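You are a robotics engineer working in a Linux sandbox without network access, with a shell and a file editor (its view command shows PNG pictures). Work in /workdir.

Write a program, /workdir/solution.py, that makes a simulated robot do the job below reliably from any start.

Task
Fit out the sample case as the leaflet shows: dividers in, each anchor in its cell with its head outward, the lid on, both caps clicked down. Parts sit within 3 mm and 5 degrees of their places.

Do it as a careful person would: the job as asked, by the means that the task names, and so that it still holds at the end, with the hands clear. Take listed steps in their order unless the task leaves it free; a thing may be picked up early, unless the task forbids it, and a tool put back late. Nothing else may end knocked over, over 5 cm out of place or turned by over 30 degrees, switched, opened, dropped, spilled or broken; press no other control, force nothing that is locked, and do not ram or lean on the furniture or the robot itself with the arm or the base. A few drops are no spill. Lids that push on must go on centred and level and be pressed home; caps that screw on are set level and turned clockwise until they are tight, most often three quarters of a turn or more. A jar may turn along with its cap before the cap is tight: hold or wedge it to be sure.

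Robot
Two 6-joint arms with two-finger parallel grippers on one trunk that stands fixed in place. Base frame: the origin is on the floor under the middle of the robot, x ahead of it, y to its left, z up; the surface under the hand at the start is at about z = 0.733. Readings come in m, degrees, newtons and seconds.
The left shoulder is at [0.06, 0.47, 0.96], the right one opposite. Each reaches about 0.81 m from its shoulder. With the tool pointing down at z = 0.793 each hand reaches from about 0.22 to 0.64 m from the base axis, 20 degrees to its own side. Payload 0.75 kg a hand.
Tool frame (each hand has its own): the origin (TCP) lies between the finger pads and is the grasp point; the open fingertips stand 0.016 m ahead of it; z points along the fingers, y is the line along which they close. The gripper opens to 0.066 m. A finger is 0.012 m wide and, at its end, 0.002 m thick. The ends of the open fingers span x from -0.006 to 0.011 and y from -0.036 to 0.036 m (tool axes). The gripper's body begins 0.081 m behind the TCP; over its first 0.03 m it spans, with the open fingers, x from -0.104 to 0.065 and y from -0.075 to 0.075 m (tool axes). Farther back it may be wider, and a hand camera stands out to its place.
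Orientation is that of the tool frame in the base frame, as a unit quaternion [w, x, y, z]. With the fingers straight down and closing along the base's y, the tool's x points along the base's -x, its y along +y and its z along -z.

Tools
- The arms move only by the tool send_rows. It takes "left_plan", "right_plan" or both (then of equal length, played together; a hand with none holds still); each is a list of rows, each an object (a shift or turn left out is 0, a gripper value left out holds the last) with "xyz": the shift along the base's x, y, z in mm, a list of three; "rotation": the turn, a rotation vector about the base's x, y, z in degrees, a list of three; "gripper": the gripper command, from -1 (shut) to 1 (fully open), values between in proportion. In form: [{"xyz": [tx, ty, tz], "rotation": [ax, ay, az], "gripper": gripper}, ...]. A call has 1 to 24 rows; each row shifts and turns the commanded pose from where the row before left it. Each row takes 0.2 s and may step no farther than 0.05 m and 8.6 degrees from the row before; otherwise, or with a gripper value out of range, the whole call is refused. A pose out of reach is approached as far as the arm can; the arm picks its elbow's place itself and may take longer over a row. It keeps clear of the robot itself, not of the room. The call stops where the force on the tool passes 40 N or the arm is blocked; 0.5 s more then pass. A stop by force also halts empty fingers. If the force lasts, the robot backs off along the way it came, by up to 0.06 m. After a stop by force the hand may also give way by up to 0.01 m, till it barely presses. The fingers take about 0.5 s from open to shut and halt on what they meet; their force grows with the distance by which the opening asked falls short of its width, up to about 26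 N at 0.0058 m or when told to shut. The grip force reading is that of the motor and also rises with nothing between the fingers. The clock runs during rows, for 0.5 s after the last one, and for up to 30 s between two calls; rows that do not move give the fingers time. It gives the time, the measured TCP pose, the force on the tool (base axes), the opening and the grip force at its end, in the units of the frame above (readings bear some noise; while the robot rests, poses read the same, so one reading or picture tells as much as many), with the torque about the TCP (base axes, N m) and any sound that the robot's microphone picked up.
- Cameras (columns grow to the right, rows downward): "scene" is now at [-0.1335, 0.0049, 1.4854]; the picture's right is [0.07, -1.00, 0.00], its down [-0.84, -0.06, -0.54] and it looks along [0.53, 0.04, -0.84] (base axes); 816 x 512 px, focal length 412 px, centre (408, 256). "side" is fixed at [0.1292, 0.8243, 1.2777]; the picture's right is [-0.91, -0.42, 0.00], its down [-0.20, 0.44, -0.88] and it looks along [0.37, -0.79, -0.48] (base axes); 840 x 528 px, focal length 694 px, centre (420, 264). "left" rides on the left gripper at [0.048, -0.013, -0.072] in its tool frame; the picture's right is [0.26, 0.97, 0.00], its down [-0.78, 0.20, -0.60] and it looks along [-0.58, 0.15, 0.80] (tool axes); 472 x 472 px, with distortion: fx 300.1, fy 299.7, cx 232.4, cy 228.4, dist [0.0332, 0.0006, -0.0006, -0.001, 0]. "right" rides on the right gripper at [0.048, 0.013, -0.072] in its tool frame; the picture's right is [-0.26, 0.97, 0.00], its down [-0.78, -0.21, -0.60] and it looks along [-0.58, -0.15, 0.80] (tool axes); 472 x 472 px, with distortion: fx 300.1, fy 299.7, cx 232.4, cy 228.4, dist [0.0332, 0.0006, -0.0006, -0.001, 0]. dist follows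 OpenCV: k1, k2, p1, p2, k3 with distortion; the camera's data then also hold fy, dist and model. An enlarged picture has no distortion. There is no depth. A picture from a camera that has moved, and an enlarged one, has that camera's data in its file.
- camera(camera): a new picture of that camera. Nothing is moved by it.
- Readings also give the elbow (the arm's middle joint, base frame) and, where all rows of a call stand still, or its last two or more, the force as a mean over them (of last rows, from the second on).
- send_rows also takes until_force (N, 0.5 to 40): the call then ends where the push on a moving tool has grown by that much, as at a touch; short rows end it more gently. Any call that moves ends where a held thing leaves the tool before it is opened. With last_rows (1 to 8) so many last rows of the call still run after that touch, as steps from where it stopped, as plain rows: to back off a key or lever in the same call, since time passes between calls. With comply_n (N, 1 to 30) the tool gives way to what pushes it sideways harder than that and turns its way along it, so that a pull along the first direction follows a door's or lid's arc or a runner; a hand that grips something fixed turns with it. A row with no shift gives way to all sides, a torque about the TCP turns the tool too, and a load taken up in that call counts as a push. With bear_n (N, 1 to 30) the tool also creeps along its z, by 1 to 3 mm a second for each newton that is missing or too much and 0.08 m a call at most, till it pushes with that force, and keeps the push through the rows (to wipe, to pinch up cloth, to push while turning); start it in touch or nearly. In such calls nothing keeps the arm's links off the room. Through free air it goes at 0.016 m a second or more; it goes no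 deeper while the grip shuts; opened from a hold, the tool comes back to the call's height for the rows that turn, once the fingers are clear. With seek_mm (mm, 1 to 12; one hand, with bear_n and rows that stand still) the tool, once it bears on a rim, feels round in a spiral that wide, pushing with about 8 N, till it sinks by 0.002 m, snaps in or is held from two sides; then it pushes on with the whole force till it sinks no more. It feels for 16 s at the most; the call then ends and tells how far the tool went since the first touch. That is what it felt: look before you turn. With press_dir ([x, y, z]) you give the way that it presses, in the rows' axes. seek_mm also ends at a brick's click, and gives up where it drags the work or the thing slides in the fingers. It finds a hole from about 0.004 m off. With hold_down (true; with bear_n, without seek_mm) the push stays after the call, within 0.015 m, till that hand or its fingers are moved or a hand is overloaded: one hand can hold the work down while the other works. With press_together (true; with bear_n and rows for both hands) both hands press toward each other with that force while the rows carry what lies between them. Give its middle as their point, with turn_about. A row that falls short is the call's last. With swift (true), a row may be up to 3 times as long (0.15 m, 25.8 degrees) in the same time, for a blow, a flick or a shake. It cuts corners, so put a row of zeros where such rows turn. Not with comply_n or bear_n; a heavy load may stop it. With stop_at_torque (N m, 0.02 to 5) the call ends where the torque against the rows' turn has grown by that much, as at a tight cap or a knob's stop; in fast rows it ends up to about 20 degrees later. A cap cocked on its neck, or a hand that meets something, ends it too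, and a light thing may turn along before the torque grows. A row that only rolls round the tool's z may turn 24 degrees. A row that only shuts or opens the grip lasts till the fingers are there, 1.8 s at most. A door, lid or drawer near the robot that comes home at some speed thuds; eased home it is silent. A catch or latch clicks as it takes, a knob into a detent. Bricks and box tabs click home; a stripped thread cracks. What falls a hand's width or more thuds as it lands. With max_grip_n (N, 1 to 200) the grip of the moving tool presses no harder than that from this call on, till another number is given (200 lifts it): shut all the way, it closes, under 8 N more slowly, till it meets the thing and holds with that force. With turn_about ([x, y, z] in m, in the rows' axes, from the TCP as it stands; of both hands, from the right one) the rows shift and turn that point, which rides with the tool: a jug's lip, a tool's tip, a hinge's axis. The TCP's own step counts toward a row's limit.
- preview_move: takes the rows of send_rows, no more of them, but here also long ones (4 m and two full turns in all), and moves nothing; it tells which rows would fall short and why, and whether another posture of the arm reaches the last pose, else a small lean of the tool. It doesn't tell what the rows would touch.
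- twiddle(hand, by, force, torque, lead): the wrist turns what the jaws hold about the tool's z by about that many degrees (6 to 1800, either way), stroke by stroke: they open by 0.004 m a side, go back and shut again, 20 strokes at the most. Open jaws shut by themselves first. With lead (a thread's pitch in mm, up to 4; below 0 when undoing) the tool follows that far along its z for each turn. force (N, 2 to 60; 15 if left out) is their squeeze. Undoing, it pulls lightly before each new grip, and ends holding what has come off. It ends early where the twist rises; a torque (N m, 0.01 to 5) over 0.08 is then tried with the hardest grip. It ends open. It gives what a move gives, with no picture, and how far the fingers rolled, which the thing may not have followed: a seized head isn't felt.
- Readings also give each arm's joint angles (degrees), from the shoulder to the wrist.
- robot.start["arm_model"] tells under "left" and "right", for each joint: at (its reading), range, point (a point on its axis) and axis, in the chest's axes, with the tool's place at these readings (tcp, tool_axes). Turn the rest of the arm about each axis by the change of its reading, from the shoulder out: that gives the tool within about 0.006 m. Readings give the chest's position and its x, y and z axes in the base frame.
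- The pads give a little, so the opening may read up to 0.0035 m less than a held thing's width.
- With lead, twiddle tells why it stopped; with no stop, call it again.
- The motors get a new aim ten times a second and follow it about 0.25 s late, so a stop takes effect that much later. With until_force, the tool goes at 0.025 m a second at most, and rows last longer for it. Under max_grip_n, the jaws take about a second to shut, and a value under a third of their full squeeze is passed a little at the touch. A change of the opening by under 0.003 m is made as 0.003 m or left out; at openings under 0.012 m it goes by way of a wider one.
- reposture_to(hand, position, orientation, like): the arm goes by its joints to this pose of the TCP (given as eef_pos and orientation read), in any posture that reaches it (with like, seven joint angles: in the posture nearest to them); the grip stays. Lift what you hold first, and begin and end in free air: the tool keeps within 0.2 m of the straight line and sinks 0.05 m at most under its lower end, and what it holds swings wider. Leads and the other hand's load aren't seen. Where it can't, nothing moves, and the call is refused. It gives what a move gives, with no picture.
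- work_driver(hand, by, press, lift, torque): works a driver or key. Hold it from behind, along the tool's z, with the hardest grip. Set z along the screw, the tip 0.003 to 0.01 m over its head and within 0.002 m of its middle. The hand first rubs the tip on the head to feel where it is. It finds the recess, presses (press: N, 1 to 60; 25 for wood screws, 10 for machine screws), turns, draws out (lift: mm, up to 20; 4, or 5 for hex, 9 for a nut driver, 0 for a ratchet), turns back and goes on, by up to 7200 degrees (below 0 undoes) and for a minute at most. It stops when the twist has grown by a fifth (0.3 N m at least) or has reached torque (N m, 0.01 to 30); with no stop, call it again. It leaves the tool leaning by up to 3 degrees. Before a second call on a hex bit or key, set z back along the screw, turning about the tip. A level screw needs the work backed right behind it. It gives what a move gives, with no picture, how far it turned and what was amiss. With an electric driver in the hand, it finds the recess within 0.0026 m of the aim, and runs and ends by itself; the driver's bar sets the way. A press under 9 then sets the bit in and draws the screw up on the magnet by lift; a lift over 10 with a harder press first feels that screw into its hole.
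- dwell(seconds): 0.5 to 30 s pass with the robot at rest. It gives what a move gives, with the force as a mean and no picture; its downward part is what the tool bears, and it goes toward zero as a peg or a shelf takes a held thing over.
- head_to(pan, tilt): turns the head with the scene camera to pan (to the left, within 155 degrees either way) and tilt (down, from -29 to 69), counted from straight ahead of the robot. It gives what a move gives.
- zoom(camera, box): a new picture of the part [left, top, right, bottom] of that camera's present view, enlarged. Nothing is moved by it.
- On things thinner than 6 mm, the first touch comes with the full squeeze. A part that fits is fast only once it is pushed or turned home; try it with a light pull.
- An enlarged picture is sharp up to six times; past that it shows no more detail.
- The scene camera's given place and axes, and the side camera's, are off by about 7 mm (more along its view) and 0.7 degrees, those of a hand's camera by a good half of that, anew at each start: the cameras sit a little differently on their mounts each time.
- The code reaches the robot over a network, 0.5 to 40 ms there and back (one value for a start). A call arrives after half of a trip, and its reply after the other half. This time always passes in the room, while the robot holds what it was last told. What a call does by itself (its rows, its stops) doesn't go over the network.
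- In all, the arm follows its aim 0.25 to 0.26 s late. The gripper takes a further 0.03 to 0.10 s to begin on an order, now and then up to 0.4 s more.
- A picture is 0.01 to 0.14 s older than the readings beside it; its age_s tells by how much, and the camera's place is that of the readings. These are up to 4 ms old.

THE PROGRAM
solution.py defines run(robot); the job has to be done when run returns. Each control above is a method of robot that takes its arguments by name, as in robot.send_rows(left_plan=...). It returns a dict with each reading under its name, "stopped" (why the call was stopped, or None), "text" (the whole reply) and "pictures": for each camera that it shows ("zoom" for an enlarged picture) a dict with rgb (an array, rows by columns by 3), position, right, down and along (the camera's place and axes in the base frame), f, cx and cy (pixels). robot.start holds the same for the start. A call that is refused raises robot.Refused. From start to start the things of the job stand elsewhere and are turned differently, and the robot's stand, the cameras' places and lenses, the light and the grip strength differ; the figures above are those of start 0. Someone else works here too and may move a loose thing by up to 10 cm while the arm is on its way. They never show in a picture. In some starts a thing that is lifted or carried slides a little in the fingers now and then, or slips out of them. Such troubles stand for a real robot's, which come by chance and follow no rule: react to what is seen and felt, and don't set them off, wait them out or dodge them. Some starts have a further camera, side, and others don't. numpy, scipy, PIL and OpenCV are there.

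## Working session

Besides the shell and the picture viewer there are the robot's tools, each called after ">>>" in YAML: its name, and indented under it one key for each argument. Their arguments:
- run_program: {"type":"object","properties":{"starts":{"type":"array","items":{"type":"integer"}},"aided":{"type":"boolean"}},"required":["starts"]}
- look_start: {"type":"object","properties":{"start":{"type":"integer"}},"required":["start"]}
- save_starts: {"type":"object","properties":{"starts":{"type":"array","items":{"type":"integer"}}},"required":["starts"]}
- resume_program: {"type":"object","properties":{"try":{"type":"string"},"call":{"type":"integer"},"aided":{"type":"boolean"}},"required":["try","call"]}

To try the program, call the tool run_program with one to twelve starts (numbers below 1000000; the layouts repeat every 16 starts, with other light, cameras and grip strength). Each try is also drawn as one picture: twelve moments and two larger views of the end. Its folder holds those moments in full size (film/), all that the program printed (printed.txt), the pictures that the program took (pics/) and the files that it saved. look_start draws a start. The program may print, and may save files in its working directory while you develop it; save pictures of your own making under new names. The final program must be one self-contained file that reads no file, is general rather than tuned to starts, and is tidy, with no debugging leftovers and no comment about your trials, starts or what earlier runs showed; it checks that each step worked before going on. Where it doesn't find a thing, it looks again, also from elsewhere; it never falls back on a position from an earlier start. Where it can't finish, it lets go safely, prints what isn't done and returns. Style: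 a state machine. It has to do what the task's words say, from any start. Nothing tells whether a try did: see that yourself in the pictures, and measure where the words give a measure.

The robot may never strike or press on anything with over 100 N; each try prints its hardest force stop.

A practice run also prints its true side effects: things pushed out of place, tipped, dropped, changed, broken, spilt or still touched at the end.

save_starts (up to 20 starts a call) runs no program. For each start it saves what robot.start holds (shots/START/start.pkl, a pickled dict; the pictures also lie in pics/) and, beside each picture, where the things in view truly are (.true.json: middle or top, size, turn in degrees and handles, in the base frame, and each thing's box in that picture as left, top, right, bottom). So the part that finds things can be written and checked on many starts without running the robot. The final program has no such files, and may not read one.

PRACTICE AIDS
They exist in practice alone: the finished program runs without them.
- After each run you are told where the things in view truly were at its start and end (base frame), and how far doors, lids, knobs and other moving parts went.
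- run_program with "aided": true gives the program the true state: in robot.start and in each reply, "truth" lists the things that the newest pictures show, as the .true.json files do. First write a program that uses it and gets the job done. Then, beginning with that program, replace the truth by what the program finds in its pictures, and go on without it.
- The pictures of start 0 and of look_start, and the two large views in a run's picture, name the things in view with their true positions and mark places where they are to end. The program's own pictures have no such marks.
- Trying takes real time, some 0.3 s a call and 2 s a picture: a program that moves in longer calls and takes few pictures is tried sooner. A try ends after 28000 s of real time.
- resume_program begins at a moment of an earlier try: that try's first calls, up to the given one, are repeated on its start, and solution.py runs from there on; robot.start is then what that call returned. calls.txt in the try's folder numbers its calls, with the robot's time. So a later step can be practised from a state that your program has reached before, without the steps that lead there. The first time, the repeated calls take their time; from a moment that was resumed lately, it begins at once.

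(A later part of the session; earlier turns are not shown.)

```bash
cd /workdir && cmp solution.py tmp/final_v2.py && echo same && diff -r src tmp/src_076 && echo srcsame && cat src/20_models.py && grep -n "def " src/88_work.py src/90_job.py
```

```text
same
srcsame
# --------------------------------------------------------------------------------------------- models

TABLE, WOOD, FELT, RED, WHITE, BLACK, GOLD, SILVER, BRASS, RACK, PAPER, UNKNOWN = range(12)

CASE_X, CASE_Y, WALL = 117.5, 96.5, 8.0
FLOOR, RIM = 6.0, 36.0
PIN_X, PIN_TOP = 125.7, 49.7
CROSS_HALF, LONG_HALF, DIVIDER_HEIGHT = 91.0, 112.0, 29.0
GROOVES = (-54.0, -18.0, 18.0, 54.0)
RACK_PITCH, RACK_FLOOR, RACK_RIB = 26.0, 9.0, 9.0
LID_X, LID_Y, LID_FRAME, LID_HEIGHT, LID_PANE = 135.5, 96.5, 8.0, 4.2, 3.5
HANDLE_X, HANDLE_Y, HANDLE_TOP = 5.9, 30.0, 22.7
CAP_RADIUS, CAP_HEIGHT = 10.0, 17.7
SLEEVE_RADIUS, WASHER_RADIUS = 7.0, 12.0
FINGERTIP, FULL_GAP = 16.0, 66.0
USUAL_TABLE_HEIGHT = 733.0

# The leaflet's plan, seen from the labelled side: x to the right, y to the back.
CELL_X = {GOLD: -55.5, SILVER: 55.5}
CELL_Y = {"eye": 72.0, "hook": 36.0, "dome": 0.0, "stud": -36.0, "countersunk": -72.0}
METAL_NAME = {GOLD: "gold", SILVER: "silver"}
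WASHER_AT = {"eye": 10.4, "hook": 10.4, "dome": 27.0, "stud": 31.0, "countersunk": 47.0}


class Shape:
    """A union of convex pieces, each given as (colour, corner points)."""

    def __init__(self, pieces):
        points, planes, edges, first_plane, middles = [], [], [], [], []
        for number, (_, corners) in enumerate(pieces):
            hull = ConvexHull(corners)
            _, first, face = np.unique(hull.equations.round(4) + 0.0, axis=0, return_index=True,
                                       return_inverse=True)
            face = face.ravel() + len(planes)
            for here, corner in itertools.product(range(len(face)), range(3)):
                there = hull.neighbors[here, corner]
                if here < there and face[here] != face[there]:
                    ends = np.delete(hull.simplices[here], corner) + len(points)
                    edges.append([*ends, face[here], face[there], number])
            first_plane.append(len(planes))
            planes.extend(hull.equations[first])
            points.extend(corners)
            middles.append(np.mean(corners, axis=0))
        self.points, self.planes, self.edges = np.array(points, float), np.array(planes), np.array(edges)
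        self.first_plane, self.middles = np.array(first_plane), np.array(middles)
        self.colours = np.array([colour for colour, _ in pieces])
        self.pieces = [np.array(corners, float) for _, corners in pieces]
        self.low, self.high = self.points.min(axis=0), self.points.max(axis=0)

    def hit(self, origin, rays):
        """How far along each ray the shape is met (inf if it isn't), and the colour there."""
        depth, colour = np.full(len(rays), np.inf), np.zeros(len(rays), int)
        rays = np.where(np.abs(rays) < 1e-9, 1e-9, rays)
        a, b = (self.low - origin) / rays, (self.high - origin) / rays
        near = np.flatnonzero(np.minimum(a, b).max(axis=1) <= np.maximum(a, b).min(axis=1))
        if len(near):
            rate = (rays[near] @ self.planes[:, :3].T + 1e-12).astype(np.float32)
            reach = -(self.planes[:, :3] @ origin + self.planes[:, 3]).astype(np.float32) / rate
            enter = np.maximum.reduceat(np.where(rate < 0, reach, -np.inf), self.first_plane, axis=1)
            leave = np.minimum.reduceat(np.where(rate > 0, reach, np.inf), self.first_plane, axis=1)
            enter[(enter > leave) | (enter < 1.0)] = np.inf
            depth[near], colour[near] = enter.min(axis=1), self.colours[enter.argmin(axis=1)]
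        return depth, colour

    def distance(self, points, limit):
        """About how near the nearest of the points comes to the shape, if that is under the limit."""
        points = points[np.all((points > self.low - limit) & (points < self.high + limit), axis=1)]
        heights = points @ self.planes[:, :3].T + self.planes[:, 3]
        return np.maximum.reduceat(heights, self.first_plane, axis=1).min(initial=limit)

    def wireframe(self, spacing):
        """Points along the edges."""
        return np.vstack([np.linspace(a, b, int(norm(b - a) / spacing) + 2) for a, b in self.points[self.edges[:, :2]]])


class Body(Frame):
    """A thing with a shape, and perhaps with a pane, the shape of a part that can be seen through."""

    pane = None

    def __init__(self, name, shape, pose=None, parent=None):
        super().__init__(pose, parent)
        self.name, self.shape = name, shape


def box(xs, ys, zs):
    return np.array(list(itertools.product(xs, ys, zs)), float)


def lathe(profile, axis, sides=20):
    """A solid of revolution about x (axis 0) or z (axis 2), from (height, radius) pairs."""
    angles = np.arange(sides) * 2 * np.pi / sides
    grow = 2 / (1 + np.cos(np.pi / sides)) if sides > 6 else 1.0
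    rings = [[h, grow * r * np.cos(a), grow * r * np.sin(a)] for h, r in profile for a in angles]
    return np.roll(rings, axis, axis=1)


def plate(outline):
    return np.array([[x, y, z] for x, z in outline for y in (-1.5, 1.5)], float)


def case_shape():
    inner_x, inner_y, heights = CASE_X - WALL, CASE_Y - WALL, (FLOOR, RIM)
    pieces = [(WOOD, box((-CASE_X, CASE_X), (-CASE_Y, CASE_Y), (0, FLOOR - 0.1))),
              (FELT, box((-inner_x - 3, inner_x + 3), (-inner_y - 3, inner_y + 3), (1, FLOOR)))]
    stops = (-inner_y - 5,) + GROOVES + (inner_y + 5,)
    for s in (-1, 1):
        pieces += [(WOOD, box((-CASE_X, CASE_X), (s * (inner_y + 3), s * CASE_Y), heights)),
                   (WOOD, box((s * (inner_x + 3), s * CASE_X), (-CASE_Y, CASE_Y), heights)),
                   (WOOD, box((s * CASE_X, s * LID_X), (-12, 12), (0, RIM))),
                   (BRASS, lathe([(RIM, 4), (PIN_TOP - 1.5, 4), (PIN_TOP, 2.5)], 2) + [s * PIN_X, 0, 0])]
        pieces += [(WOOD, box((t * 1.9, t * inner_x), (s * inner_y, s * (inner_y + 3)), heights))
                   for t in (-1, 1)]
        pieces += [(WOOD, box((s * inner_x, s * (inner_x + 3)), (a + 1.9, b - 1.9), heights))
                   for a, b in zip(stops, stops[1:])]
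    return Shape(pieces)


def divider_shape(colour, half, slots, slots_up):
    """A divider along x, with the middle of its lower edge at the origin."""
    top, middle = DIVIDER_HEIGHT, DIVIDER_HEIGHT / 2
    outlines = [[(-half, middle), (-half, 1.5), (1.5 - half, 0), (half - 1.5, 0), (half, 1.5), (half, middle)]]
    stops = (-half - 1.9,) + slots + (half + 1.9,)
    for a, b in zip(stops, stops[1:]):
        a, b = a + 1.9, b - 1.9
        outlines.append([(a, middle), (a, top - 2.5), (a + 1.5, top), (b - 1.5, top), (b, top - 2.5), (b, middle)])
    return Shape([(colour, plate([(x, z if slots_up else top - z) for x, z in outline])) for outline in outlines])


def rack_shape():
    """The rack's slots run along x; the cross divider's slot lies at its -y end."""
    pieces = [(RACK, box((-75, 75), (-64, 64), (0, RACK_FLOOR)))]
    stops = [-66] + [RACK_PITCH * i for i in range(-2, 3)] + [66]
    for x, (a, b) in itertools.product((-60, 60), zip(stops, stops[1:])):
        pieces.append((RACK, box((x - 10, x + 10), (a + 2, b - 2), (RACK_FLOOR, RACK_FLOOR + RACK_RIB))))
    return Shape(pieces)


def lid_shape():
    pieces = [(BLACK, box((-HANDLE_X, HANDLE_X), (-HANDLE_Y, HANDLE_Y), (LID_PANE, HANDLE_TOP)))]
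    for s in (-1, 1):
        pieces.append((RED, box((-LID_X, LID_X), (s * (LID_Y - LID_FRAME), s * LID_Y), (0, LID_HEIGHT))))
        pieces += [(RED, box((s * (LID_X - LID_FRAME), s * LID_X), (t * 14, t * LID_Y), (0, LID_HEIGHT)))
                   for t in (-1, 1)]
    return Shape(pieces)


def cap_shape():
    return Shape([(BLACK, lathe([(0, CAP_RADIUS), (CAP_HEIGHT - 2.5, CAP_RADIUS), (CAP_HEIGHT, 7)], 2, 32))])


def anchor_shape(metal, head):
    """An anchor along x, with its middle at the origin and its head toward +x."""
    at, tail = WASHER_AT[head], -49.5 if head in ("eye", "hook") else -49.0
    solids = [lathe([(tail, SLEEVE_RADIUS), (tail + 12, 5.5)], 0),
              lathe([(tail + 12, SLEEVE_RADIUS), (at, SLEEVE_RADIUS)], 0)]
    if head == "countersunk":
        solids.append(lathe([(at - 6, SLEEVE_RADIUS), (at, WASHER_RADIUS), (at + 2, WASHER_RADIUS)], 0))
    else:
        solids += [lathe([(at, WASHER_RADIUS), (at + 2.2, WASHER_RADIUS)], 0),
                   lathe([(at + 2.2, 9.0), (at + 10, 9.0)], 0, 12)]
    if head == "stud":
        solids.append(lathe([(41, 4.7), (47.5, 4.7), (49, 3.5)], 0, 12))
    elif head == "dome":
        solids.append(lathe([(37, 8), (41, 8), (44, 7.4), (46.6, 5.7), (48.4, 3.1), (49, 0.8)], 0, 12))
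    elif head != "countersunk":
        solids.append(lathe([(20, 3.5), (25, 3.5)], 0, 8))
        section = lathe([(0, 3.3)], 0, 10) + [0, -10.5, 0]
        angles = np.linspace(-60, 170, 11) if head == "hook" else np.linspace(0, 360, 16)
        rings = [apply(shift(x=34.7) @ turn(z=(a + 90) * DEG), section) for a in angles]
        solids += [np.vstack(pair) for pair in zip(rings, rings[1:])]
    flat_ends = [(tail, SLEEVE_RADIUS)] + [(at + 2, WASHER_RADIUS)] * (head == "countersunk")
    mirrors = [lathe([(x - 0.05, r - 0.3), (x + 0.05, r - 0.3)], 0) for x, r in flat_ends if metal == SILVER]
    return Shape([(metal, solid) for solid in solids] + [(UNKNOWN, mirror) for mirror in mirrors])


def lying_anchor(head, roll):
    """The pose of an anchor that rests on its tail and its washer, over the spot under its middle. roll: degrees."""
    slope = (WASHER_RADIUS - SLEEVE_RADIUS) / (WASHER_AT[head] + 49)
    return shift(z=SLEEVE_RADIUS + 49 * slope) @ turn(y=-np.arctan(slope)) @ turn(x=roll * DEG)


def finger_shape(side, colour, margin=0.0):
    """A finger in the tool's axes, with the inner edge of its tip at y = 0. Its root is known only roughly."""
    def solid(sections, margin):
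        return np.vstack([box((x0 - margin, x1 + margin), (side * (y0 - margin), side * (y1 + margin)), [FINGERTIP - h])
                          for h, x0, x1, y0, y1 in sections])

    sections = [(-margin, 0.5, 10.4, 0.0, 2.0), (52, -18.3, 20.8, 5.2, 24.6), (62, -31, 26, 6.0, 31),
                (80, -31, 26, 7.5, 31)]
    if margin:
        return Shape([(colour, solid(sections, margin))])
    return Shape([(colour, solid(sections[:2], 0)), (UNKNOWN, solid([(49, *sections[1][1:]), sections[1]], 1.5))])


def palm_shape():
    return Shape([(UNKNOWN, box((-22, 22), (-78, 78), (-95, -66))),
                  (UNKNOWN, box((-38, 38), (-30, 30), (-225, -90))),
                  (UNKNOWN, box((-118, -30), (-24, 24), (-132, -86))),
                  (UNKNOWN, box((22, 66), (-24, 24), (-115, -69)))])


def forearm_shape():
    """From the wrist, at the origin, along x to the elbow."""
    return Shape([(UNKNOWN, box((-30, 320), (-40, 40), (-35, 35)))])


def platform_shape():
    """The plate on which the arms stand, in the base frame."""
    return Shape([(UNKNOWN, box((-60, 178), (-640, 640), (790, 830)))])


def leaflet_shape():
    """The board leans toward +x. Only its lower part is seen against the table."""
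    return Shape([(colour, apply(turn(y=32 * DEG), box((0, 4), (-212, 212), heights)))
                  for colour, heights in ((PAPER, (0, 110)), (UNKNOWN, (110, 304)))])


src/88_work.py:10:    def __init__(self, bench, planner):
src/88_work.py:13:    def park(self, arm):
src/88_work.py:17:    def travel(self, arm, goal, gap=None, land=True):
src/88_work.py:27:    def inspect(self):
src/88_work.py:32:    def line_up(self, arm, part, goal, points, tolerance):
src/88_work.py:43:    def close_in(self, plan, height, tolerance):
src/88_work.py:48:    def approach(self, plan):
src/88_work.py:52:    def grip(self, plan):
src/88_work.py:64:    def carry(self, plan, height):
src/88_work.py:77:    def aim(self, plan, height):
src/88_work.py:82:    def hover(self, plan, height, tolerance):
src/88_work.py:87:    def miss(self, plan):
src/88_work.py:92:    def sink(self, plan, *heights):
src/88_work.py:102:    def thread(self, plan):
src/88_work.py:119:    def let_go(self, plan, gap):
src/88_work.py:126:    def set_aside(self, plan):
src/88_work.py:133:    def seat(self, plan):
src/88_work.py:146:    def hand_over(self, offer, take):
src/88_work.py:158:    def rake(self, plan, way):
src/88_work.py:171:    def touching(self, plan, offset):
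src/88_work.py:175:        def poised():
src/88_work.py:186:    def roll_to_centre(self, plan):
src/88_work.py:188:        def way():
src/88_work.py:198:    def push_outward(self, plan):
src/88_work.py:213:    def click_down(self, plan):
src/88_work.py:229:    def slide_case(self, plan):
src/88_work.py:246:    def withdraw(self, arm):
src/88_work.py:263:    def put_down(self, arm):
src/90_job.py:13:def hand_poses(arm, views):
src/90_job.py:24:    def __init__(self, robot):
src/90_job.py:33:    def run(self):
src/90_job.py:45:    def attempt(self, step, limit=TRIES):
src/90_job.py:51:    def listening(self):
src/90_job.py:60:    def held(self):
src/90_job.py:63:    def undone(self):
src/90_job.py:67:    def to_do(self):
src/90_job.py:72:        def rank(part):
src/90_job.py:78:    def offsets(self):
src/90_job.py:84:    def strays(self, limit):
src/90_job.py:86:        def worth_a_try(along, across, tries):
src/90_job.py:93:    def get_ready(self):
src/90_job.py:98:    def survey(self):
src/90_job.py:110:    def calibrate(self):
src/90_job.py:130:    def search(self):
src/90_job.py:148:    def place_case(self):
src/90_job.py:165:    def choose(self):
src/90_job.py:192:    def put_away(self):
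src/90_job.py:197:    def stand_up(self):
src/90_job.py:202:    def rake_in(self):
src/90_job.py:209:    def fit_part(self):
src/90_job.py:223:    def check_anchors(self):
src/90_job.py:231:    def centre_anchors(self):
src/90_job.py:242:    def click(self):
src/90_job.py:250:    def finish(self):
src/90_job.py:256:    def recover(self):
src/90_job.py:262:    def give_up(self):
src/90_job.py:271:    def report(self):
src/90_job.py:278:def run(robot):
```

```bash
cd /workdir && cat off.py && ls runs | tail -30
```

```text
"""lines: start cx cy yaw  then 10 x,y pairs in the reply's order (gold cs,stud,dome,hook,eye; silver ...)"""
import sys,numpy as np
np.set_printoptions(precision=1,suppress=True,linewidth=200)
for l in sys.stdin:
    v=[float(x) for x in l.split()]
    if not v: continue
    P=np.array(v[4:]).reshape(10,2)-v[1:3]
    want=np.array([[s*55.5,y] for s in(-1,1) for y in(-72,-36,0,36,72)])
    best=None
    for a in np.radians(v[3]+np.linspace(-.5,.5,11)):
        R=np.array([[np.cos(a),-np.sin(a)],[np.sin(a),np.cos(a)]]); d=P@R-want
        if best is None or np.abs(d).sum()<np.abs(best).sum(): best=d
    print(int(v[0]),'max %.1f'%np.linalg.norm(best,axis=1).max(),np.linalg.norm(best,axis=1))
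070_start340
070_start341
070_start342
070_start343
070_start344
070_start345
070_start346
070_start347
070_start348
070_start349
070_start350
070_start351
071_start351
072_start341
072_start351
073_start341
074_start341
075_start341
076_start352
076_start353
076_start354
076_start355
076_start356
076_start357
076_start358
076_start359
076_start360
076_start361
076_start362
076_start363
```

```bash
cd /workdir && cat src/88_work.py
```

```text
# ------------------------------------------------------------------------------------------- handling

FINGERTIPS = np.array([[5.4, -10, FINGERTIP], [5.4, 10, FINGERTIP]])
ROLLING_RATIO = 1.7  # the way of a fingertip on an anchor's sleeve for each mm that the anchor rolls


class Worker:
    """Carries out plans, and looks before and after each step."""

    def __init__(self, bench, planner):
        self.bench, self.planner, self.arms = bench, planner, bench.arms

    def park(self, arm):
        if norm(difference(arm.park_pose(), arm.hand.pose)[:3]) > 70:
            arm.go(*self.planner.route(arm, arm.park_pose()), gap=None if arm.held else FULL_GAP, pace=32)

    def travel(self, arm, goal, gap=None, land=True):
        """Takes a hand through free air to a pose, or only to above it, with an idle arm out of the way."""
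        for other in self.planner.free_arms():
            if other is not arm:
                self.park(other)
        goal = arm.within_reach(goal)
        up, *across = self.planner.route(arm, goal)
        arm.go(up)
        arm.go(*across, *[goal] * land, gap=gap)

    def inspect(self):
        arm, pose = self.planner.viewpoint()
        self.travel(arm, pose, FULL_GAP)
        self.bench.inspect(closely=True)

    def line_up(self, arm, part, goal, points, tolerance):
        """Looks and moves by turns until points of the hand's frame are where goal() wants them."""
        for attempt in range(7):
            self.bench.look(arm, part)
            if arm.is_at(goal(), points(), np.array(tolerance) * (1 + attempt / 8)):
                return
            if arm.chain.strain(goal()) > 1.5:
                raise Setback(f"the {arm.side} arm can't take the pose for the {part.name}")
            arm.settle(goal(), points(), np.array(tolerance) * 0.8)
        raise Setback(f"the {arm.side} hand does not come to rest at the {part.name}")

    def close_in(self, plan, height, tolerance):
        """Lines an empty hand up at a height over its grasp."""
        self.line_up(plan.arm, plan.part, lambda: backed(plan.part.hand_at(plan.grasp), height),
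                     lambda: FINGERTIPS, tolerance)

    def approach(self, plan):
        self.travel(plan.arm, backed(plan.part.hand_at(plan.grasp), 32), plan.grasp.gap)
        self.close_in(plan, 24, (2.5, 12))

    def grip(self, plan):
        arm, part = plan.arm, plan.part
        with self.planner.trying(plan):
            self.approach(plan)
            arm.settle(part.hand_at(plan.grasp), FINGERTIPS, (1.0, 0.8))
            self.close_in(plan, 0, (1.3, 1.0))
            if plan.final and not part.suits(arm.hand.pose):
                raise Setback(f"the {part.name} has rolled on")
            arm.set_gap(0)
            if not arm.feels(plan.grasp.width):
                raise Setback(f"the {arm.side} hand has not got hold of the {part.name}")

    def carry(self, plan, height):
        """Takes a part, unless the hand has it already, and brings it to a height over its target."""
        if not plan.arm.held:
            self.grip(plan)
            plan.arm.hold(plan)
            plan.arm.rise(25)
        plan.arm.plan = plan
        self.travel(plan.arm, self.aim(plan, height), land=False)
        if not plan.arm.feels(plan.grasp.width):
            raise Setback(f"the {plan.part.name} has slipped out of the {plan.arm.side} hand")
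        self.bench.look(plan.arm, plan.part)
        plan.arm.go(plan.arm.within_reach(self.aim(plan, height)), pace=16)

    def aim(self, plan, height):
        """The pose of the hand in which the part that it holds is at a height over its target."""
        target = self.bench.case.world() @ plan.target if plan.final else plan.target
        return raised(plan.part.hand_for(target, plan.arm.hand.pose, plan.final), height)

    def hover(self, plan, height, tolerance):
        arm, part = plan.arm, plan.part
        self.line_up(arm, part, lambda: self.aim(plan, height),
                     lambda: apply(inverse(arm.hand.pose) @ part.world(), part.ends()), tolerance)

    def miss(self, plan):
        """How far the ends of a held part are from their places in its seat."""
        ends = plan.part.ends()
        return apply(plan.part.world(), ends) - apply(self.bench.case.world() @ plan.target, ends)

    def sink(self, plan, *heights):
        """Lowers the held part gently, and tells how far its higher end is then over its seat.

        A lid or cap that catches holds the hand back. A divider may swing in the fingers instead, which takes a look.
        """
        plan.arm.go(*[self.aim(plan, height) for height in heights], pace=2.5, free=False)
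        if isinstance(plan.part, Divider) or self.miss(plan)[:, 2].mean() > heights[-1] + 1.2:
            self.bench.look(plan.arm, plan.part)
        return self.miss(plan)[:, 2].max()

    def thread(self, plan):
        """Lowers the held part into its grooves or onto its pins. Where it catches, it is lifted and tried again."""
        arm, entry, drop = plan.arm, plan.part.entry, plan.part.drop
        for _ in range(8):
            self.hover(plan, entry + 4, (1.3, 2.5))
            height = self.sink(plan, entry + 2, entry - 5 - drop / 5)
            if entry - 4 <= height < entry - 0.9:
                height = self.sink(plan, entry + drop / 2 - 10)
            if height < entry - 4:
                if height > drop + 1.5 and self.sink(plan, drop - 1) > drop + 1.5:
                    arm.press(5, arm.hand.pose)
                    self.bench.look(arm, plan.part)
                if self.miss(plan)[:, 2].max() < 6.5:
                    return
            arm.go(raised(arm.hand.pose, 7), pace=4, free=False)
        raise Setback(f"the {plan.part.name} does not go in")

    def let_go(self, plan, gap):
        """Opens the hand, takes the part to lie at its target, and rises."""
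        arm, part = plan.arm, plan.part
        arm.set_gap(gap)
        arm.plan, part.pose, part.parent = None, plan.target, self.bench.case if plan.final else None
        arm.rise(30)

    def set_aside(self, plan):
        self.carry(plan, 16)
        self.hover(plan, 12, (6, 10))
        plan.arm.go(self.aim(plan, -1), pace=5, free=False)
        self.let_go(plan, plan.grasp.gap)
        self.bench.look(plan.arm, plan.part)

    def seat(self, plan):
        arm, part = plan.arm, plan.part
        self.carry(plan, part.entry + 12)
        if isinstance(part, Anchor):
            self.hover(plan, part.entry + 6, (2, 12))
            if not part.suits(arm.hand.pose, LEEWAY):
                raise Setback(f"the {part.name} lies askew in the {arm.side} hand")
            self.hover(plan, part.drop * (1 + abs(plan.grasp.pose[2, 0])), (0.9, 1.2))
        else:
            self.thread(plan)
        self.let_go(plan, arm.gap + part.slack)
        self.bench.look(arm, part)

    def hand_over(self, offer, take):
        """One hand holds a part out and the other takes it. Whichever is left without it backs off."""
        self.carry(offer, 0)
        leaving = take
        try:
            self.grip(take)
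            take.arm.hold(take)
            leaving, offer.arm.plan = offer, None
        finally:
            leaving.arm.set_gap(leaving.grasp.width + 16)
            leaving.arm.go(backed(leaving.arm.hand.pose, 45), pace=8, free=False)

    def rake(self, plan, way):
        """Takes a divider out of its seat and sweeps it along a way just over the table. The hand keeps it."""
        arm, steps = plan.arm, [plan._replace(target=pose, final=False) for pose in way]
        self.carry(plan, plan.part.entry + 12)
        self.travel(arm, self.aim(steps[0], 28))
        self.hover(steps[0], 24, (4, 4))
        for step in steps:
            arm.go(self.aim(step, 0), pace=4)
            self.bench.look(arm, plan.part)
        arm.go(self.aim(steps[-2], 0), pace=4)
        arm.rise(40)

    @contextlib.contextmanager
    def touching(self, plan, offset):
        """Poises the fingertips over an anchor, shifted by offset(), and afterwards lifts them so that it stays."""
        arm, anchor = plan.arm, plan.part

        def poised():
            joints = arm.chain.solve(shift(*offset()) @ anchor.hand_at(plan.grasp))
            return arm.chain.forward(arm.dipped(joints, -6))[0]

        self.approach(plan)
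        self.line_up(arm, anchor, poised, lambda: FINGERTIPS, (1.2, 1.2))
        yield
        arm.ease_off()
        arm.rise(20)
        self.bench.look(arm, anchor)

    def roll_to_centre(self, plan):
        """Rolls an anchor to the middle of its cell with the fingertips."""
        def way():
            return -self.bench.case.world()[:3, 1] * plan.part.off_centre()[1]

        with self.touching(plan, lambda: -way() * (ROLLING_RATIO - 1) / 2):
            for depth in (9.5, 2.5, 2.5):
                plan.arm.stroke(depth, way() * ROLLING_RATIO + unit(way()))
                self.bench.look(plan.arm, plan.part)
                if norm(way()) < 1.6:
                    break

    def push_outward(self, plan):
        """Pushes an anchor along its cell by the washer, bit by bit, and harder while it does not yield."""
        arm, anchor = plan.arm, plan.part
        outward, length = unit(anchor.world()[:3, 0] * [1, 1, 0]), 3.5
        with self.touching(plan, lambda: -outward * 4):
            for count in range(9):
                before = anchor.off_centre()[0]
                arm.stroke(1 if count else 8, outward * length)
                self.bench.look(arm, anchor)
                if anchor.off_centre()[0] > -1:
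                    break
                if count > 1 and anchor.off_centre()[0] < before + 0.3:
                    length += 0.7
            arm.stroke(1, -outward * (length - 0.5))

    def click_down(self, plan):
        """Presses on a cap with the shut fingertips, harder each time, until it clicks or an anchor is jolted."""
        arm, cap, clicks = plan.arm, plan.part, plan.arm.link.clicks
        self.approach(plan)
        self.close_in(plan, 6, (1.2, 2))
        places = [anchor.off_centre() for anchor in self.bench.anchors]
        for force in (22, 29):
            arm.press(force, raised(cap.hand_at(plan.grasp), 1.3))
            if arm.link.clicks > clicks:
                break
            self.bench.inspect()
            if any(norm(anchor.off_centre() - place) > 2.5 for anchor, place in zip(self.bench.anchors, places)):
                break
        arm.rise(30)
        self.bench.look(arm, cap)

    def slide_case(self, plan):
        arm, case = plan.arm, plan.part
        self.grip(plan)
        hold, lag = inverse(case.world()) @ arm.hand.pose, np.zeros(6)
        for pose in plan.target[1:] + plan.target[-1:]:
            aim, before = moved(pose, lag), arm.hand.pose
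            arm.go(aim @ hold, pace=6, free=False)
            case.pose = flat(arm.hand.pose @ inverse(before) @ case.pose)
            self.bench.follow(case, self.bench.close_up(case.corners(35)))
            lag = difference(aim, case.pose)
            if np.abs(lag / spread(25, 25, 1, 1, 1, 8)).max() > 1:
                break
        arm.go(arm.hand.pose, free=False)
        arm.set_gap(plan.grasp.gap)
        arm.rise(45)
        self.bench.look(arm, case)

    def withdraw(self, arm):
        """Frees a hand after a setback and lifts it. It keeps what it holds, unless that is in its seat already."""
        plan = arm.plan
        if plan and not arm.feels(plan.grasp.width):
            plan.part.place(plan.part.world())
            plan.part.found, arm.plan = False, None
        elif plan and plan.final and np.all(np.abs(self.miss(plan)) < [4, 4, 6]):
            self.let_go(plan, arm.gap + plan.part.slack)
        if not arm.held and arm.pinches():
            arm.set_gap(arm.gap + 5)
        if arm.hand.pose[2, 3] < 90:
            try:
                arm.rise(35)
            except Setback:
                arm.rise(35, straight=True)
            arm.drive.gain = FIRST_GAIN

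    def put_down(self, arm):
        """Lays what a hand still holds on a free spot of the table, or else on what is right under it."""
        part = arm.held
        plan = next(self.planner.plans(part, self.planner.free_places(part, []), False), None)
        if plan:
            with contextlib.suppress(Setback):
                self.travel(arm, self.aim(plan, 16))
        with contextlib.suppress(Setback):
            for height in np.linspace(part.corners()[:, 2].min(), 0, 8):
                arm.settle(raised(arm.hand.pose, height - part.corners()[:, 2].min()), FINGERTIPS, (4, 2))
        self.let_go(arm.plan._replace(target=part.world(), final=False), arm.gap + 10)
```

```bash
cd /workdir && cat src/90_job.py; cat runs/076_start363/printed.txt; cat runs/076_start352/printed.txt
```

```text
# ------------------------------------------------------------------------------------------------ job

TRIES = 8  # for each step with each part
TOLERANCE = 3.0  # how far a part may end from its place
CENTRED = 2.0  # how far an anchor may lie from the middle of its cell without being rolled back

# Poses for the left hand, mirrored for the right one: x, y, z, the camera's side and the lean in degrees.
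CALIBRATION_VIEWS = [(480, 380, 150, 90, 20), (380, 200, 140, 180, 10), (400, 120, 140, -120, 10)]
SEARCH_VIEWS = [(330, 400, 150, 0, 0), (330, 240, 150, 0, 0), (330, 70, 150, 0, 0), (480, 150, 170, 100, 20),
                (520, 380, 190, 180, 15), (450, 330, 190, -90, 10)]


def hand_poses(arm, views):
    return [shift(x, arm.sign * y, z) @ downward(arm.sign * yaw * DEG, lean * DEG) for x, y, z, yaw, lean in views]


class Stuck(Exception):
    """A step has been tried too often."""


class Job:
    """The state machine. Each state is a method that does its step and gives the next state, or None at the end."""

    def __init__(self, robot):
        self.link = Link(robot)
        self.arms = [Arm(self.link, side) for side in ("left", "right")]
        self.bench = Bench(self.link, self.arms)
        self.planner = Planner(self.bench)
        self.worker = Worker(self.bench, self.planner)
        self.part, self.tries, self.clicked = self.bench.case, collections.Counter(), set()
        self.checked = {}  # the anchors' offsets, as last seen without the lid

    def run(self):
        state = self.get_ready
        while state:
            try:
                state = state()
            except Setback as setback:
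                print(f"Setback: {setback}.")
                state = self.recover
            except Stuck as stuck:
                print(f"Giving up: {stuck}.")
                state = self.give_up

    def attempt(self, step, limit=TRIES):
        self.tries[step, self.part] += 1
        if self.tries[step, self.part] > limit:
            raise Stuck(f"could not {step} the {self.part.name}")

    @contextlib.contextmanager
    def listening(self):
        """Notes whether the cap at hand clicks home meanwhile, and stays there."""
        clicks = self.link.clicks
        try:
            yield
        finally:
            if isinstance(self.part, Cap) and self.link.clicks > clicks:
                self.clicked.add(self.part)

    def held(self):
        return [arm.held for arm in self.arms if arm.held]

    def undone(self):
        return [part for part in self.bench.kit
                if not (part in self.clicked if isinstance(part, Cap) else part.seated())]

    def to_do(self):
        """What can still be done, in order. Once a cap has clicked, the lid stays on.

        A long divider that has fallen and a cap that balks come last of their kinds.
        """
        def rank(part):
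            fallen = part in self.bench.dividers[1:] and part.parent is None
            return (Divider, Anchor, Lid, Cap).index(type(part)), fallen + self.tries["click down", part] // 2

        return sorted((part for part in self.undone() if isinstance(part, Cap) or not self.clicked), key=rank)

    def offsets(self):
        """How far the anchors lie from their places. What shows through the lid counts only if they clearly moved."""
        seen = {anchor: anchor.off_centre() for anchor in self.bench.anchors if anchor.seated()}
        shifts = sorted(norm(seen[anchor] - self.checked.get(anchor, 0)) for anchor in seen)
        return self.checked if self.bench.lid.in_case() and sum(shifts[-2:]) < 4.2 else seen

    def strays(self, limit):
        """The anchors that lie farther than that from their places. With each try, less is asked of one."""
        def worth_a_try(along, across, tries):
            asked = np.clip(CENTRED + tries / 5, limit, TOLERANCE)
            return tries < TRIES and max(-along, abs(across)) > 1.5 and np.hypot(along, across) > asked

        return [anchor for anchor, offset in self.offsets().items()
                if worth_a_try(*offset, self.tries["centre", anchor])]

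    def get_ready(self):
        for arm in self.arms:
            arm.go(arm.park_pose(), gap=FULL_GAP)
        return self.survey

    def survey(self):
        for arm in self.arms:
            self.worker.park(arm)
        self.bench.survey()
        if not self.bench.calibrated():
            return self.calibrate
        unseen = [part for part in (self.bench.case, *self.bench.kit) if not part.known() and not isinstance(part, Cap)]
        if unseen and not (self.bench.case.found and self.tries["find", unseen[0]]):
            self.part = unseen[0]
            return self.search
        return self.place_case

    def calibrate(self):
        """Shows each hand's camera the table from a few poses, which tells how the arm truly moves."""
        self.attempt("show the hands' cameras", 4)
        for arm in (arm for arm in self.arms if not arm.calibrated):
            views = []
            for pose in hand_poses(arm, CALIBRATION_VIEWS[::-1]):
                self.worker.travel(arm, pose, 30)
                views.append(arm.view())
            arm.find_camera(views)
            for pose in hand_poses(arm, CALIBRATION_VIEWS + SEARCH_VIEWS[3:]):
                self.worker.travel(arm, pose)
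                with contextlib.suppress(Setback):
                    self.bench.look(arm)
                arm.calibrated = len(arm.calibration.sightings) >= len(CALIBRATION_VIEWS)
                if arm.calibrated:
                    break
            else:
                raise Setback(f"the {arm.side} camera does not see what it should")
        return self.survey

    def search(self):
        """Looks for a part with the hands' cameras, into the corners that the head's camera can't see.

        After a search in vain, a little less of the part has to show.
        """
        self.attempt("find", 4)
        if self.part.parent is self.bench.case and self.bench.case.found:
            self.worker.inspect()
        for arm in self.planner.free_arms():
            for pose in hand_poses(arm, SEARCH_VIEWS):
                if not self.part.known():
                    self.worker.travel(arm, pose, FULL_GAP)
                    self.bench.search(arm)
        if self.part.known():
            return self.place_case
        self.part.proof -= 0.07
        return self.survey

    def place_case(self):
        """Slides the case to where both arms reach all of it, after clearing its way."""
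        if self.tries["slide", self.bench.case] >= TRIES or all(anchor.seated() for anchor in self.bench.anchors):
            return self.choose
        way, in_the_way = self.planner.case_way()
        if len(way) == 1:
            return self.choose
        in_the_way = list(dict.fromkeys(self.held() + in_the_way))
        self.part = in_the_way[0] if in_the_way else self.bench.case
        if in_the_way:
            self.attempt("set aside")
            self.worker.set_aside(self.planner.aside_plan(self.part, way))
            return self.place_case if len(in_the_way) > 1 else self.survey
        self.attempt("slide")
        self.worker.slide_case(self.planner.case_plan(way))
        return self.survey

    def choose(self):
        """Picks the next step of the leaflet, or what has to be put away for it."""
        if not self.to_do():
            return self.finish
        self.part, lid = self.to_do()[0], self.bench.lid
        if lid.in_case() and not self.clicked and self.strays(TOLERANCE) and self.tries["put away", lid] < 2:
            self.part = self.strays(TOLERANCE)[0]
        covers = [part for part in (*self.bench.caps, lid) if part.in_case() and not isinstance(self.part, Cap)]
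        spare = [part for part in self.held() + covers if part.known() and part is not self.part]
        if spare:
            self.part = spare[0]
            return self.put_away
        if not self.part.known():
            return self.search
        if self.part.toppled():
            return self.stand_up
        if isinstance(self.part, (Anchor, Lid)) and not self.held() and not lid.in_case():
            for part in filter(self.planner.beyond_reach, self.to_do()):
                if self.tries["rake in", part] < 4 and self.planner.rake_plan(part):
                    self.part = part
                    return self.rake_in
        if isinstance(self.part, Anchor) and not self.bench.label_seen:
            raise Setback("the case's label is not in sight")
        if self.part is lid and not lid.in_case() and not self.held():
            return self.check_anchors
        return self.click if self.part.seated() else self.fit_part

    def put_away(self):
        self.attempt("put away", 4)
        self.worker.set_aside(self.planner.aside_plan(self.part, [self.bench.case.pose]))
        return self.choose

    def stand_up(self):
        self.attempt("stand up", 4)
        self.worker.hand_over(*self.planner.handover_plans(self.part))
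        return self.fit_part

    def rake_in(self):
        """Sweeps a part that no hand reaches nearer with a long divider, which is then the next thing to seat."""
        self.attempt("rake in")
        self.worker.rake(*self.planner.rake_plan(self.part))
        self.part.found = False
        return self.survey

    def fit_part(self):
        """Puts a part into its seat, or else to a spot from which that can be done."""
        plan = self.planner.seat_plan(self.part)
        if plan and (plan.arm.plan or plan).final:
            self.attempt("seat")
            with self.listening():
                self.worker.seat(plan)
        else:
            self.attempt("set aside")
            self.worker.set_aside(self.planner.aside_plan(self.part, [self.bench.case.pose]))
        if self.part is self.bench.lid and self.part.seated():
            self.worker.inspect()
        return self.choose

    def check_anchors(self):
        """Looks at everything that the lid will cover."""
        self.worker.inspect()
        if self.undone()[0] is not self.bench.lid:
            return self.survey
        self.checked = self.offsets()
        return self.centre_anchors if self.strays(CENTRED) else self.fit_part

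    def centre_anchors(self):
        """Mends the greater part of each stray's offset; where rolling has not helped, pushing gets its turn."""
        for anchor in self.strays(CENTRED):
            self.part, (along, across) = anchor, anchor.off_centre()
            self.attempt("centre")
            if -along > (abs(across) if self.tries["centre", anchor] % 2 else 1.2):
                self.worker.push_outward(self.planner.touch_plan(anchor, anchor.touches(anchor.washer - 6, 8)))
            else:
                self.worker.roll_to_centre(self.planner.touch_plan(anchor, anchor.touches(anchor.waist, 3.5)))
        return self.choose

    def click(self):
        self.attempt("click down", 4)
        with self.listening():
            self.worker.click_down(self.planner.touch_plan(self.part, self.part.touches()))
        if self.part not in self.clicked:
            self.worker.inspect()
        return self.choose

    def finish(self):
        self.worker.inspect()
        for arm in self.arms:
            self.worker.park(arm)
        return self.report

    def recover(self):
        self.attempt("get past the setbacks with", 2 * TRIES)
        for arm in self.arms:
            self.worker.withdraw(arm)
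        return self.survey

    def give_up(self):
        for arm in self.arms:
            with contextlib.suppress(Setback):
                self.worker.withdraw(arm)
                if arm.held:
                    self.worker.put_down(arm)
                self.worker.park(arm)
        return self.report

    def report(self):
        faults = [part.name for part in self.undone()]
        faults += [f"{anchor.name} (off its place)" for anchor, offset in self.offsets().items()
                   if norm(offset) > TOLERANCE]
        print(f"Not done: {', '.join(faults)}." if faults else "The case is fitted out and closed.")


def run(robot):
    Job(robot).run()
Not done: gold dome anchor (off its place).
Setback: the second cap is not where it was.
The case is fitted out and closed.
```

```bash
cd /workdir && grep -n "def " src/60_arm.py && sed -n '/def dipped/,/def hold/p' src/60_arm.py | head -150
```

```text
15:    def __init__(self, robot):
18:    def act(self, control, **arguments):
27:    def picture(self, camera, part=None):
39:    def __init__(self, link, side):
43:    def reading(self, name):
46:    def pose(self):
50:    def joints(self):
53:    def command_for(self, joints, heading=0.0):
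62:    def rows_to(self, command):
68:    def rows_along(self, path):
76:    def send(self, rows, **options):
85:    def trim(self, wanted):
96:    def __init__(self, link, side):
109:    def chain(self):
113:    def gap(self):
117:    def held(self):
120:    def feels(self, width):
124:    def pinches(self):
127:    def update(self):
135:    def seen_at(self, covariance):
148:    def view(self, points=None):
153:    def as_read(self, pose):
157:    def within_reach(self, pose):
162:    def path(self, goals, pace, start=None):
177:    def level_stops(self, start, end, depth=2):
186:    def go(self, *goals, gap=None, pace=28, free=True):
196:    def is_at(self, goal, points, tolerance):
201:    def settle(self, goal, points, tolerance):
210:    def press(self, force, touch):
220:    def dipped(self, joints, depth):
224:    def stroke(self, depth, way):
235:    def ease_off(self):
240:    def hold(self, plan):
246:    def rise(self, height, straight=False):
255:    def set_gap(self, gap):
258:    def play(self, rows, **options):
264:    def park_pose(self):
268:    def find_camera(self, views):
    def dipped(self, joints, depth):
        """The joint angles after the shoulder alone has lowered the hand by that much."""
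        return joints - np.eye(6)[1] * depth / self.chain.forward(joints)[1][2, 1]

    def stroke(self, depth, way):
        """Dips the fingertips and sweeps them along a short level way.

        The shoulder alone dips and the wrist alone sweeps, so the other joints' friction does not spoil the way.
        """
        start = self.drive.joints()
        pose, rates = self.chain.forward(start)
        sweep = np.r_[0, 0, 0, np.linalg.solve(rates[3:, 3:], np.cross(pose[:3, 2], way) / (WRIST_BEHIND + FINGERTIP))]
        down = self.dipped(start, depth)
        self.play(self.drive.rows_along([*np.linspace(start, down, 5), down, *np.linspace(down, down + sweep, 6)]))

    def ease_off(self):
        """Lifts the fingertips slowly off what they have stroked."""
        pressing, clear = (self.dipped(self.drive.joints(), depth) for depth in (2, -7))
        self.play(self.drive.rows_along([pressing, *np.linspace(pressing, clear, 17)]) + [{}, {}])

    def hold(self, plan):
```

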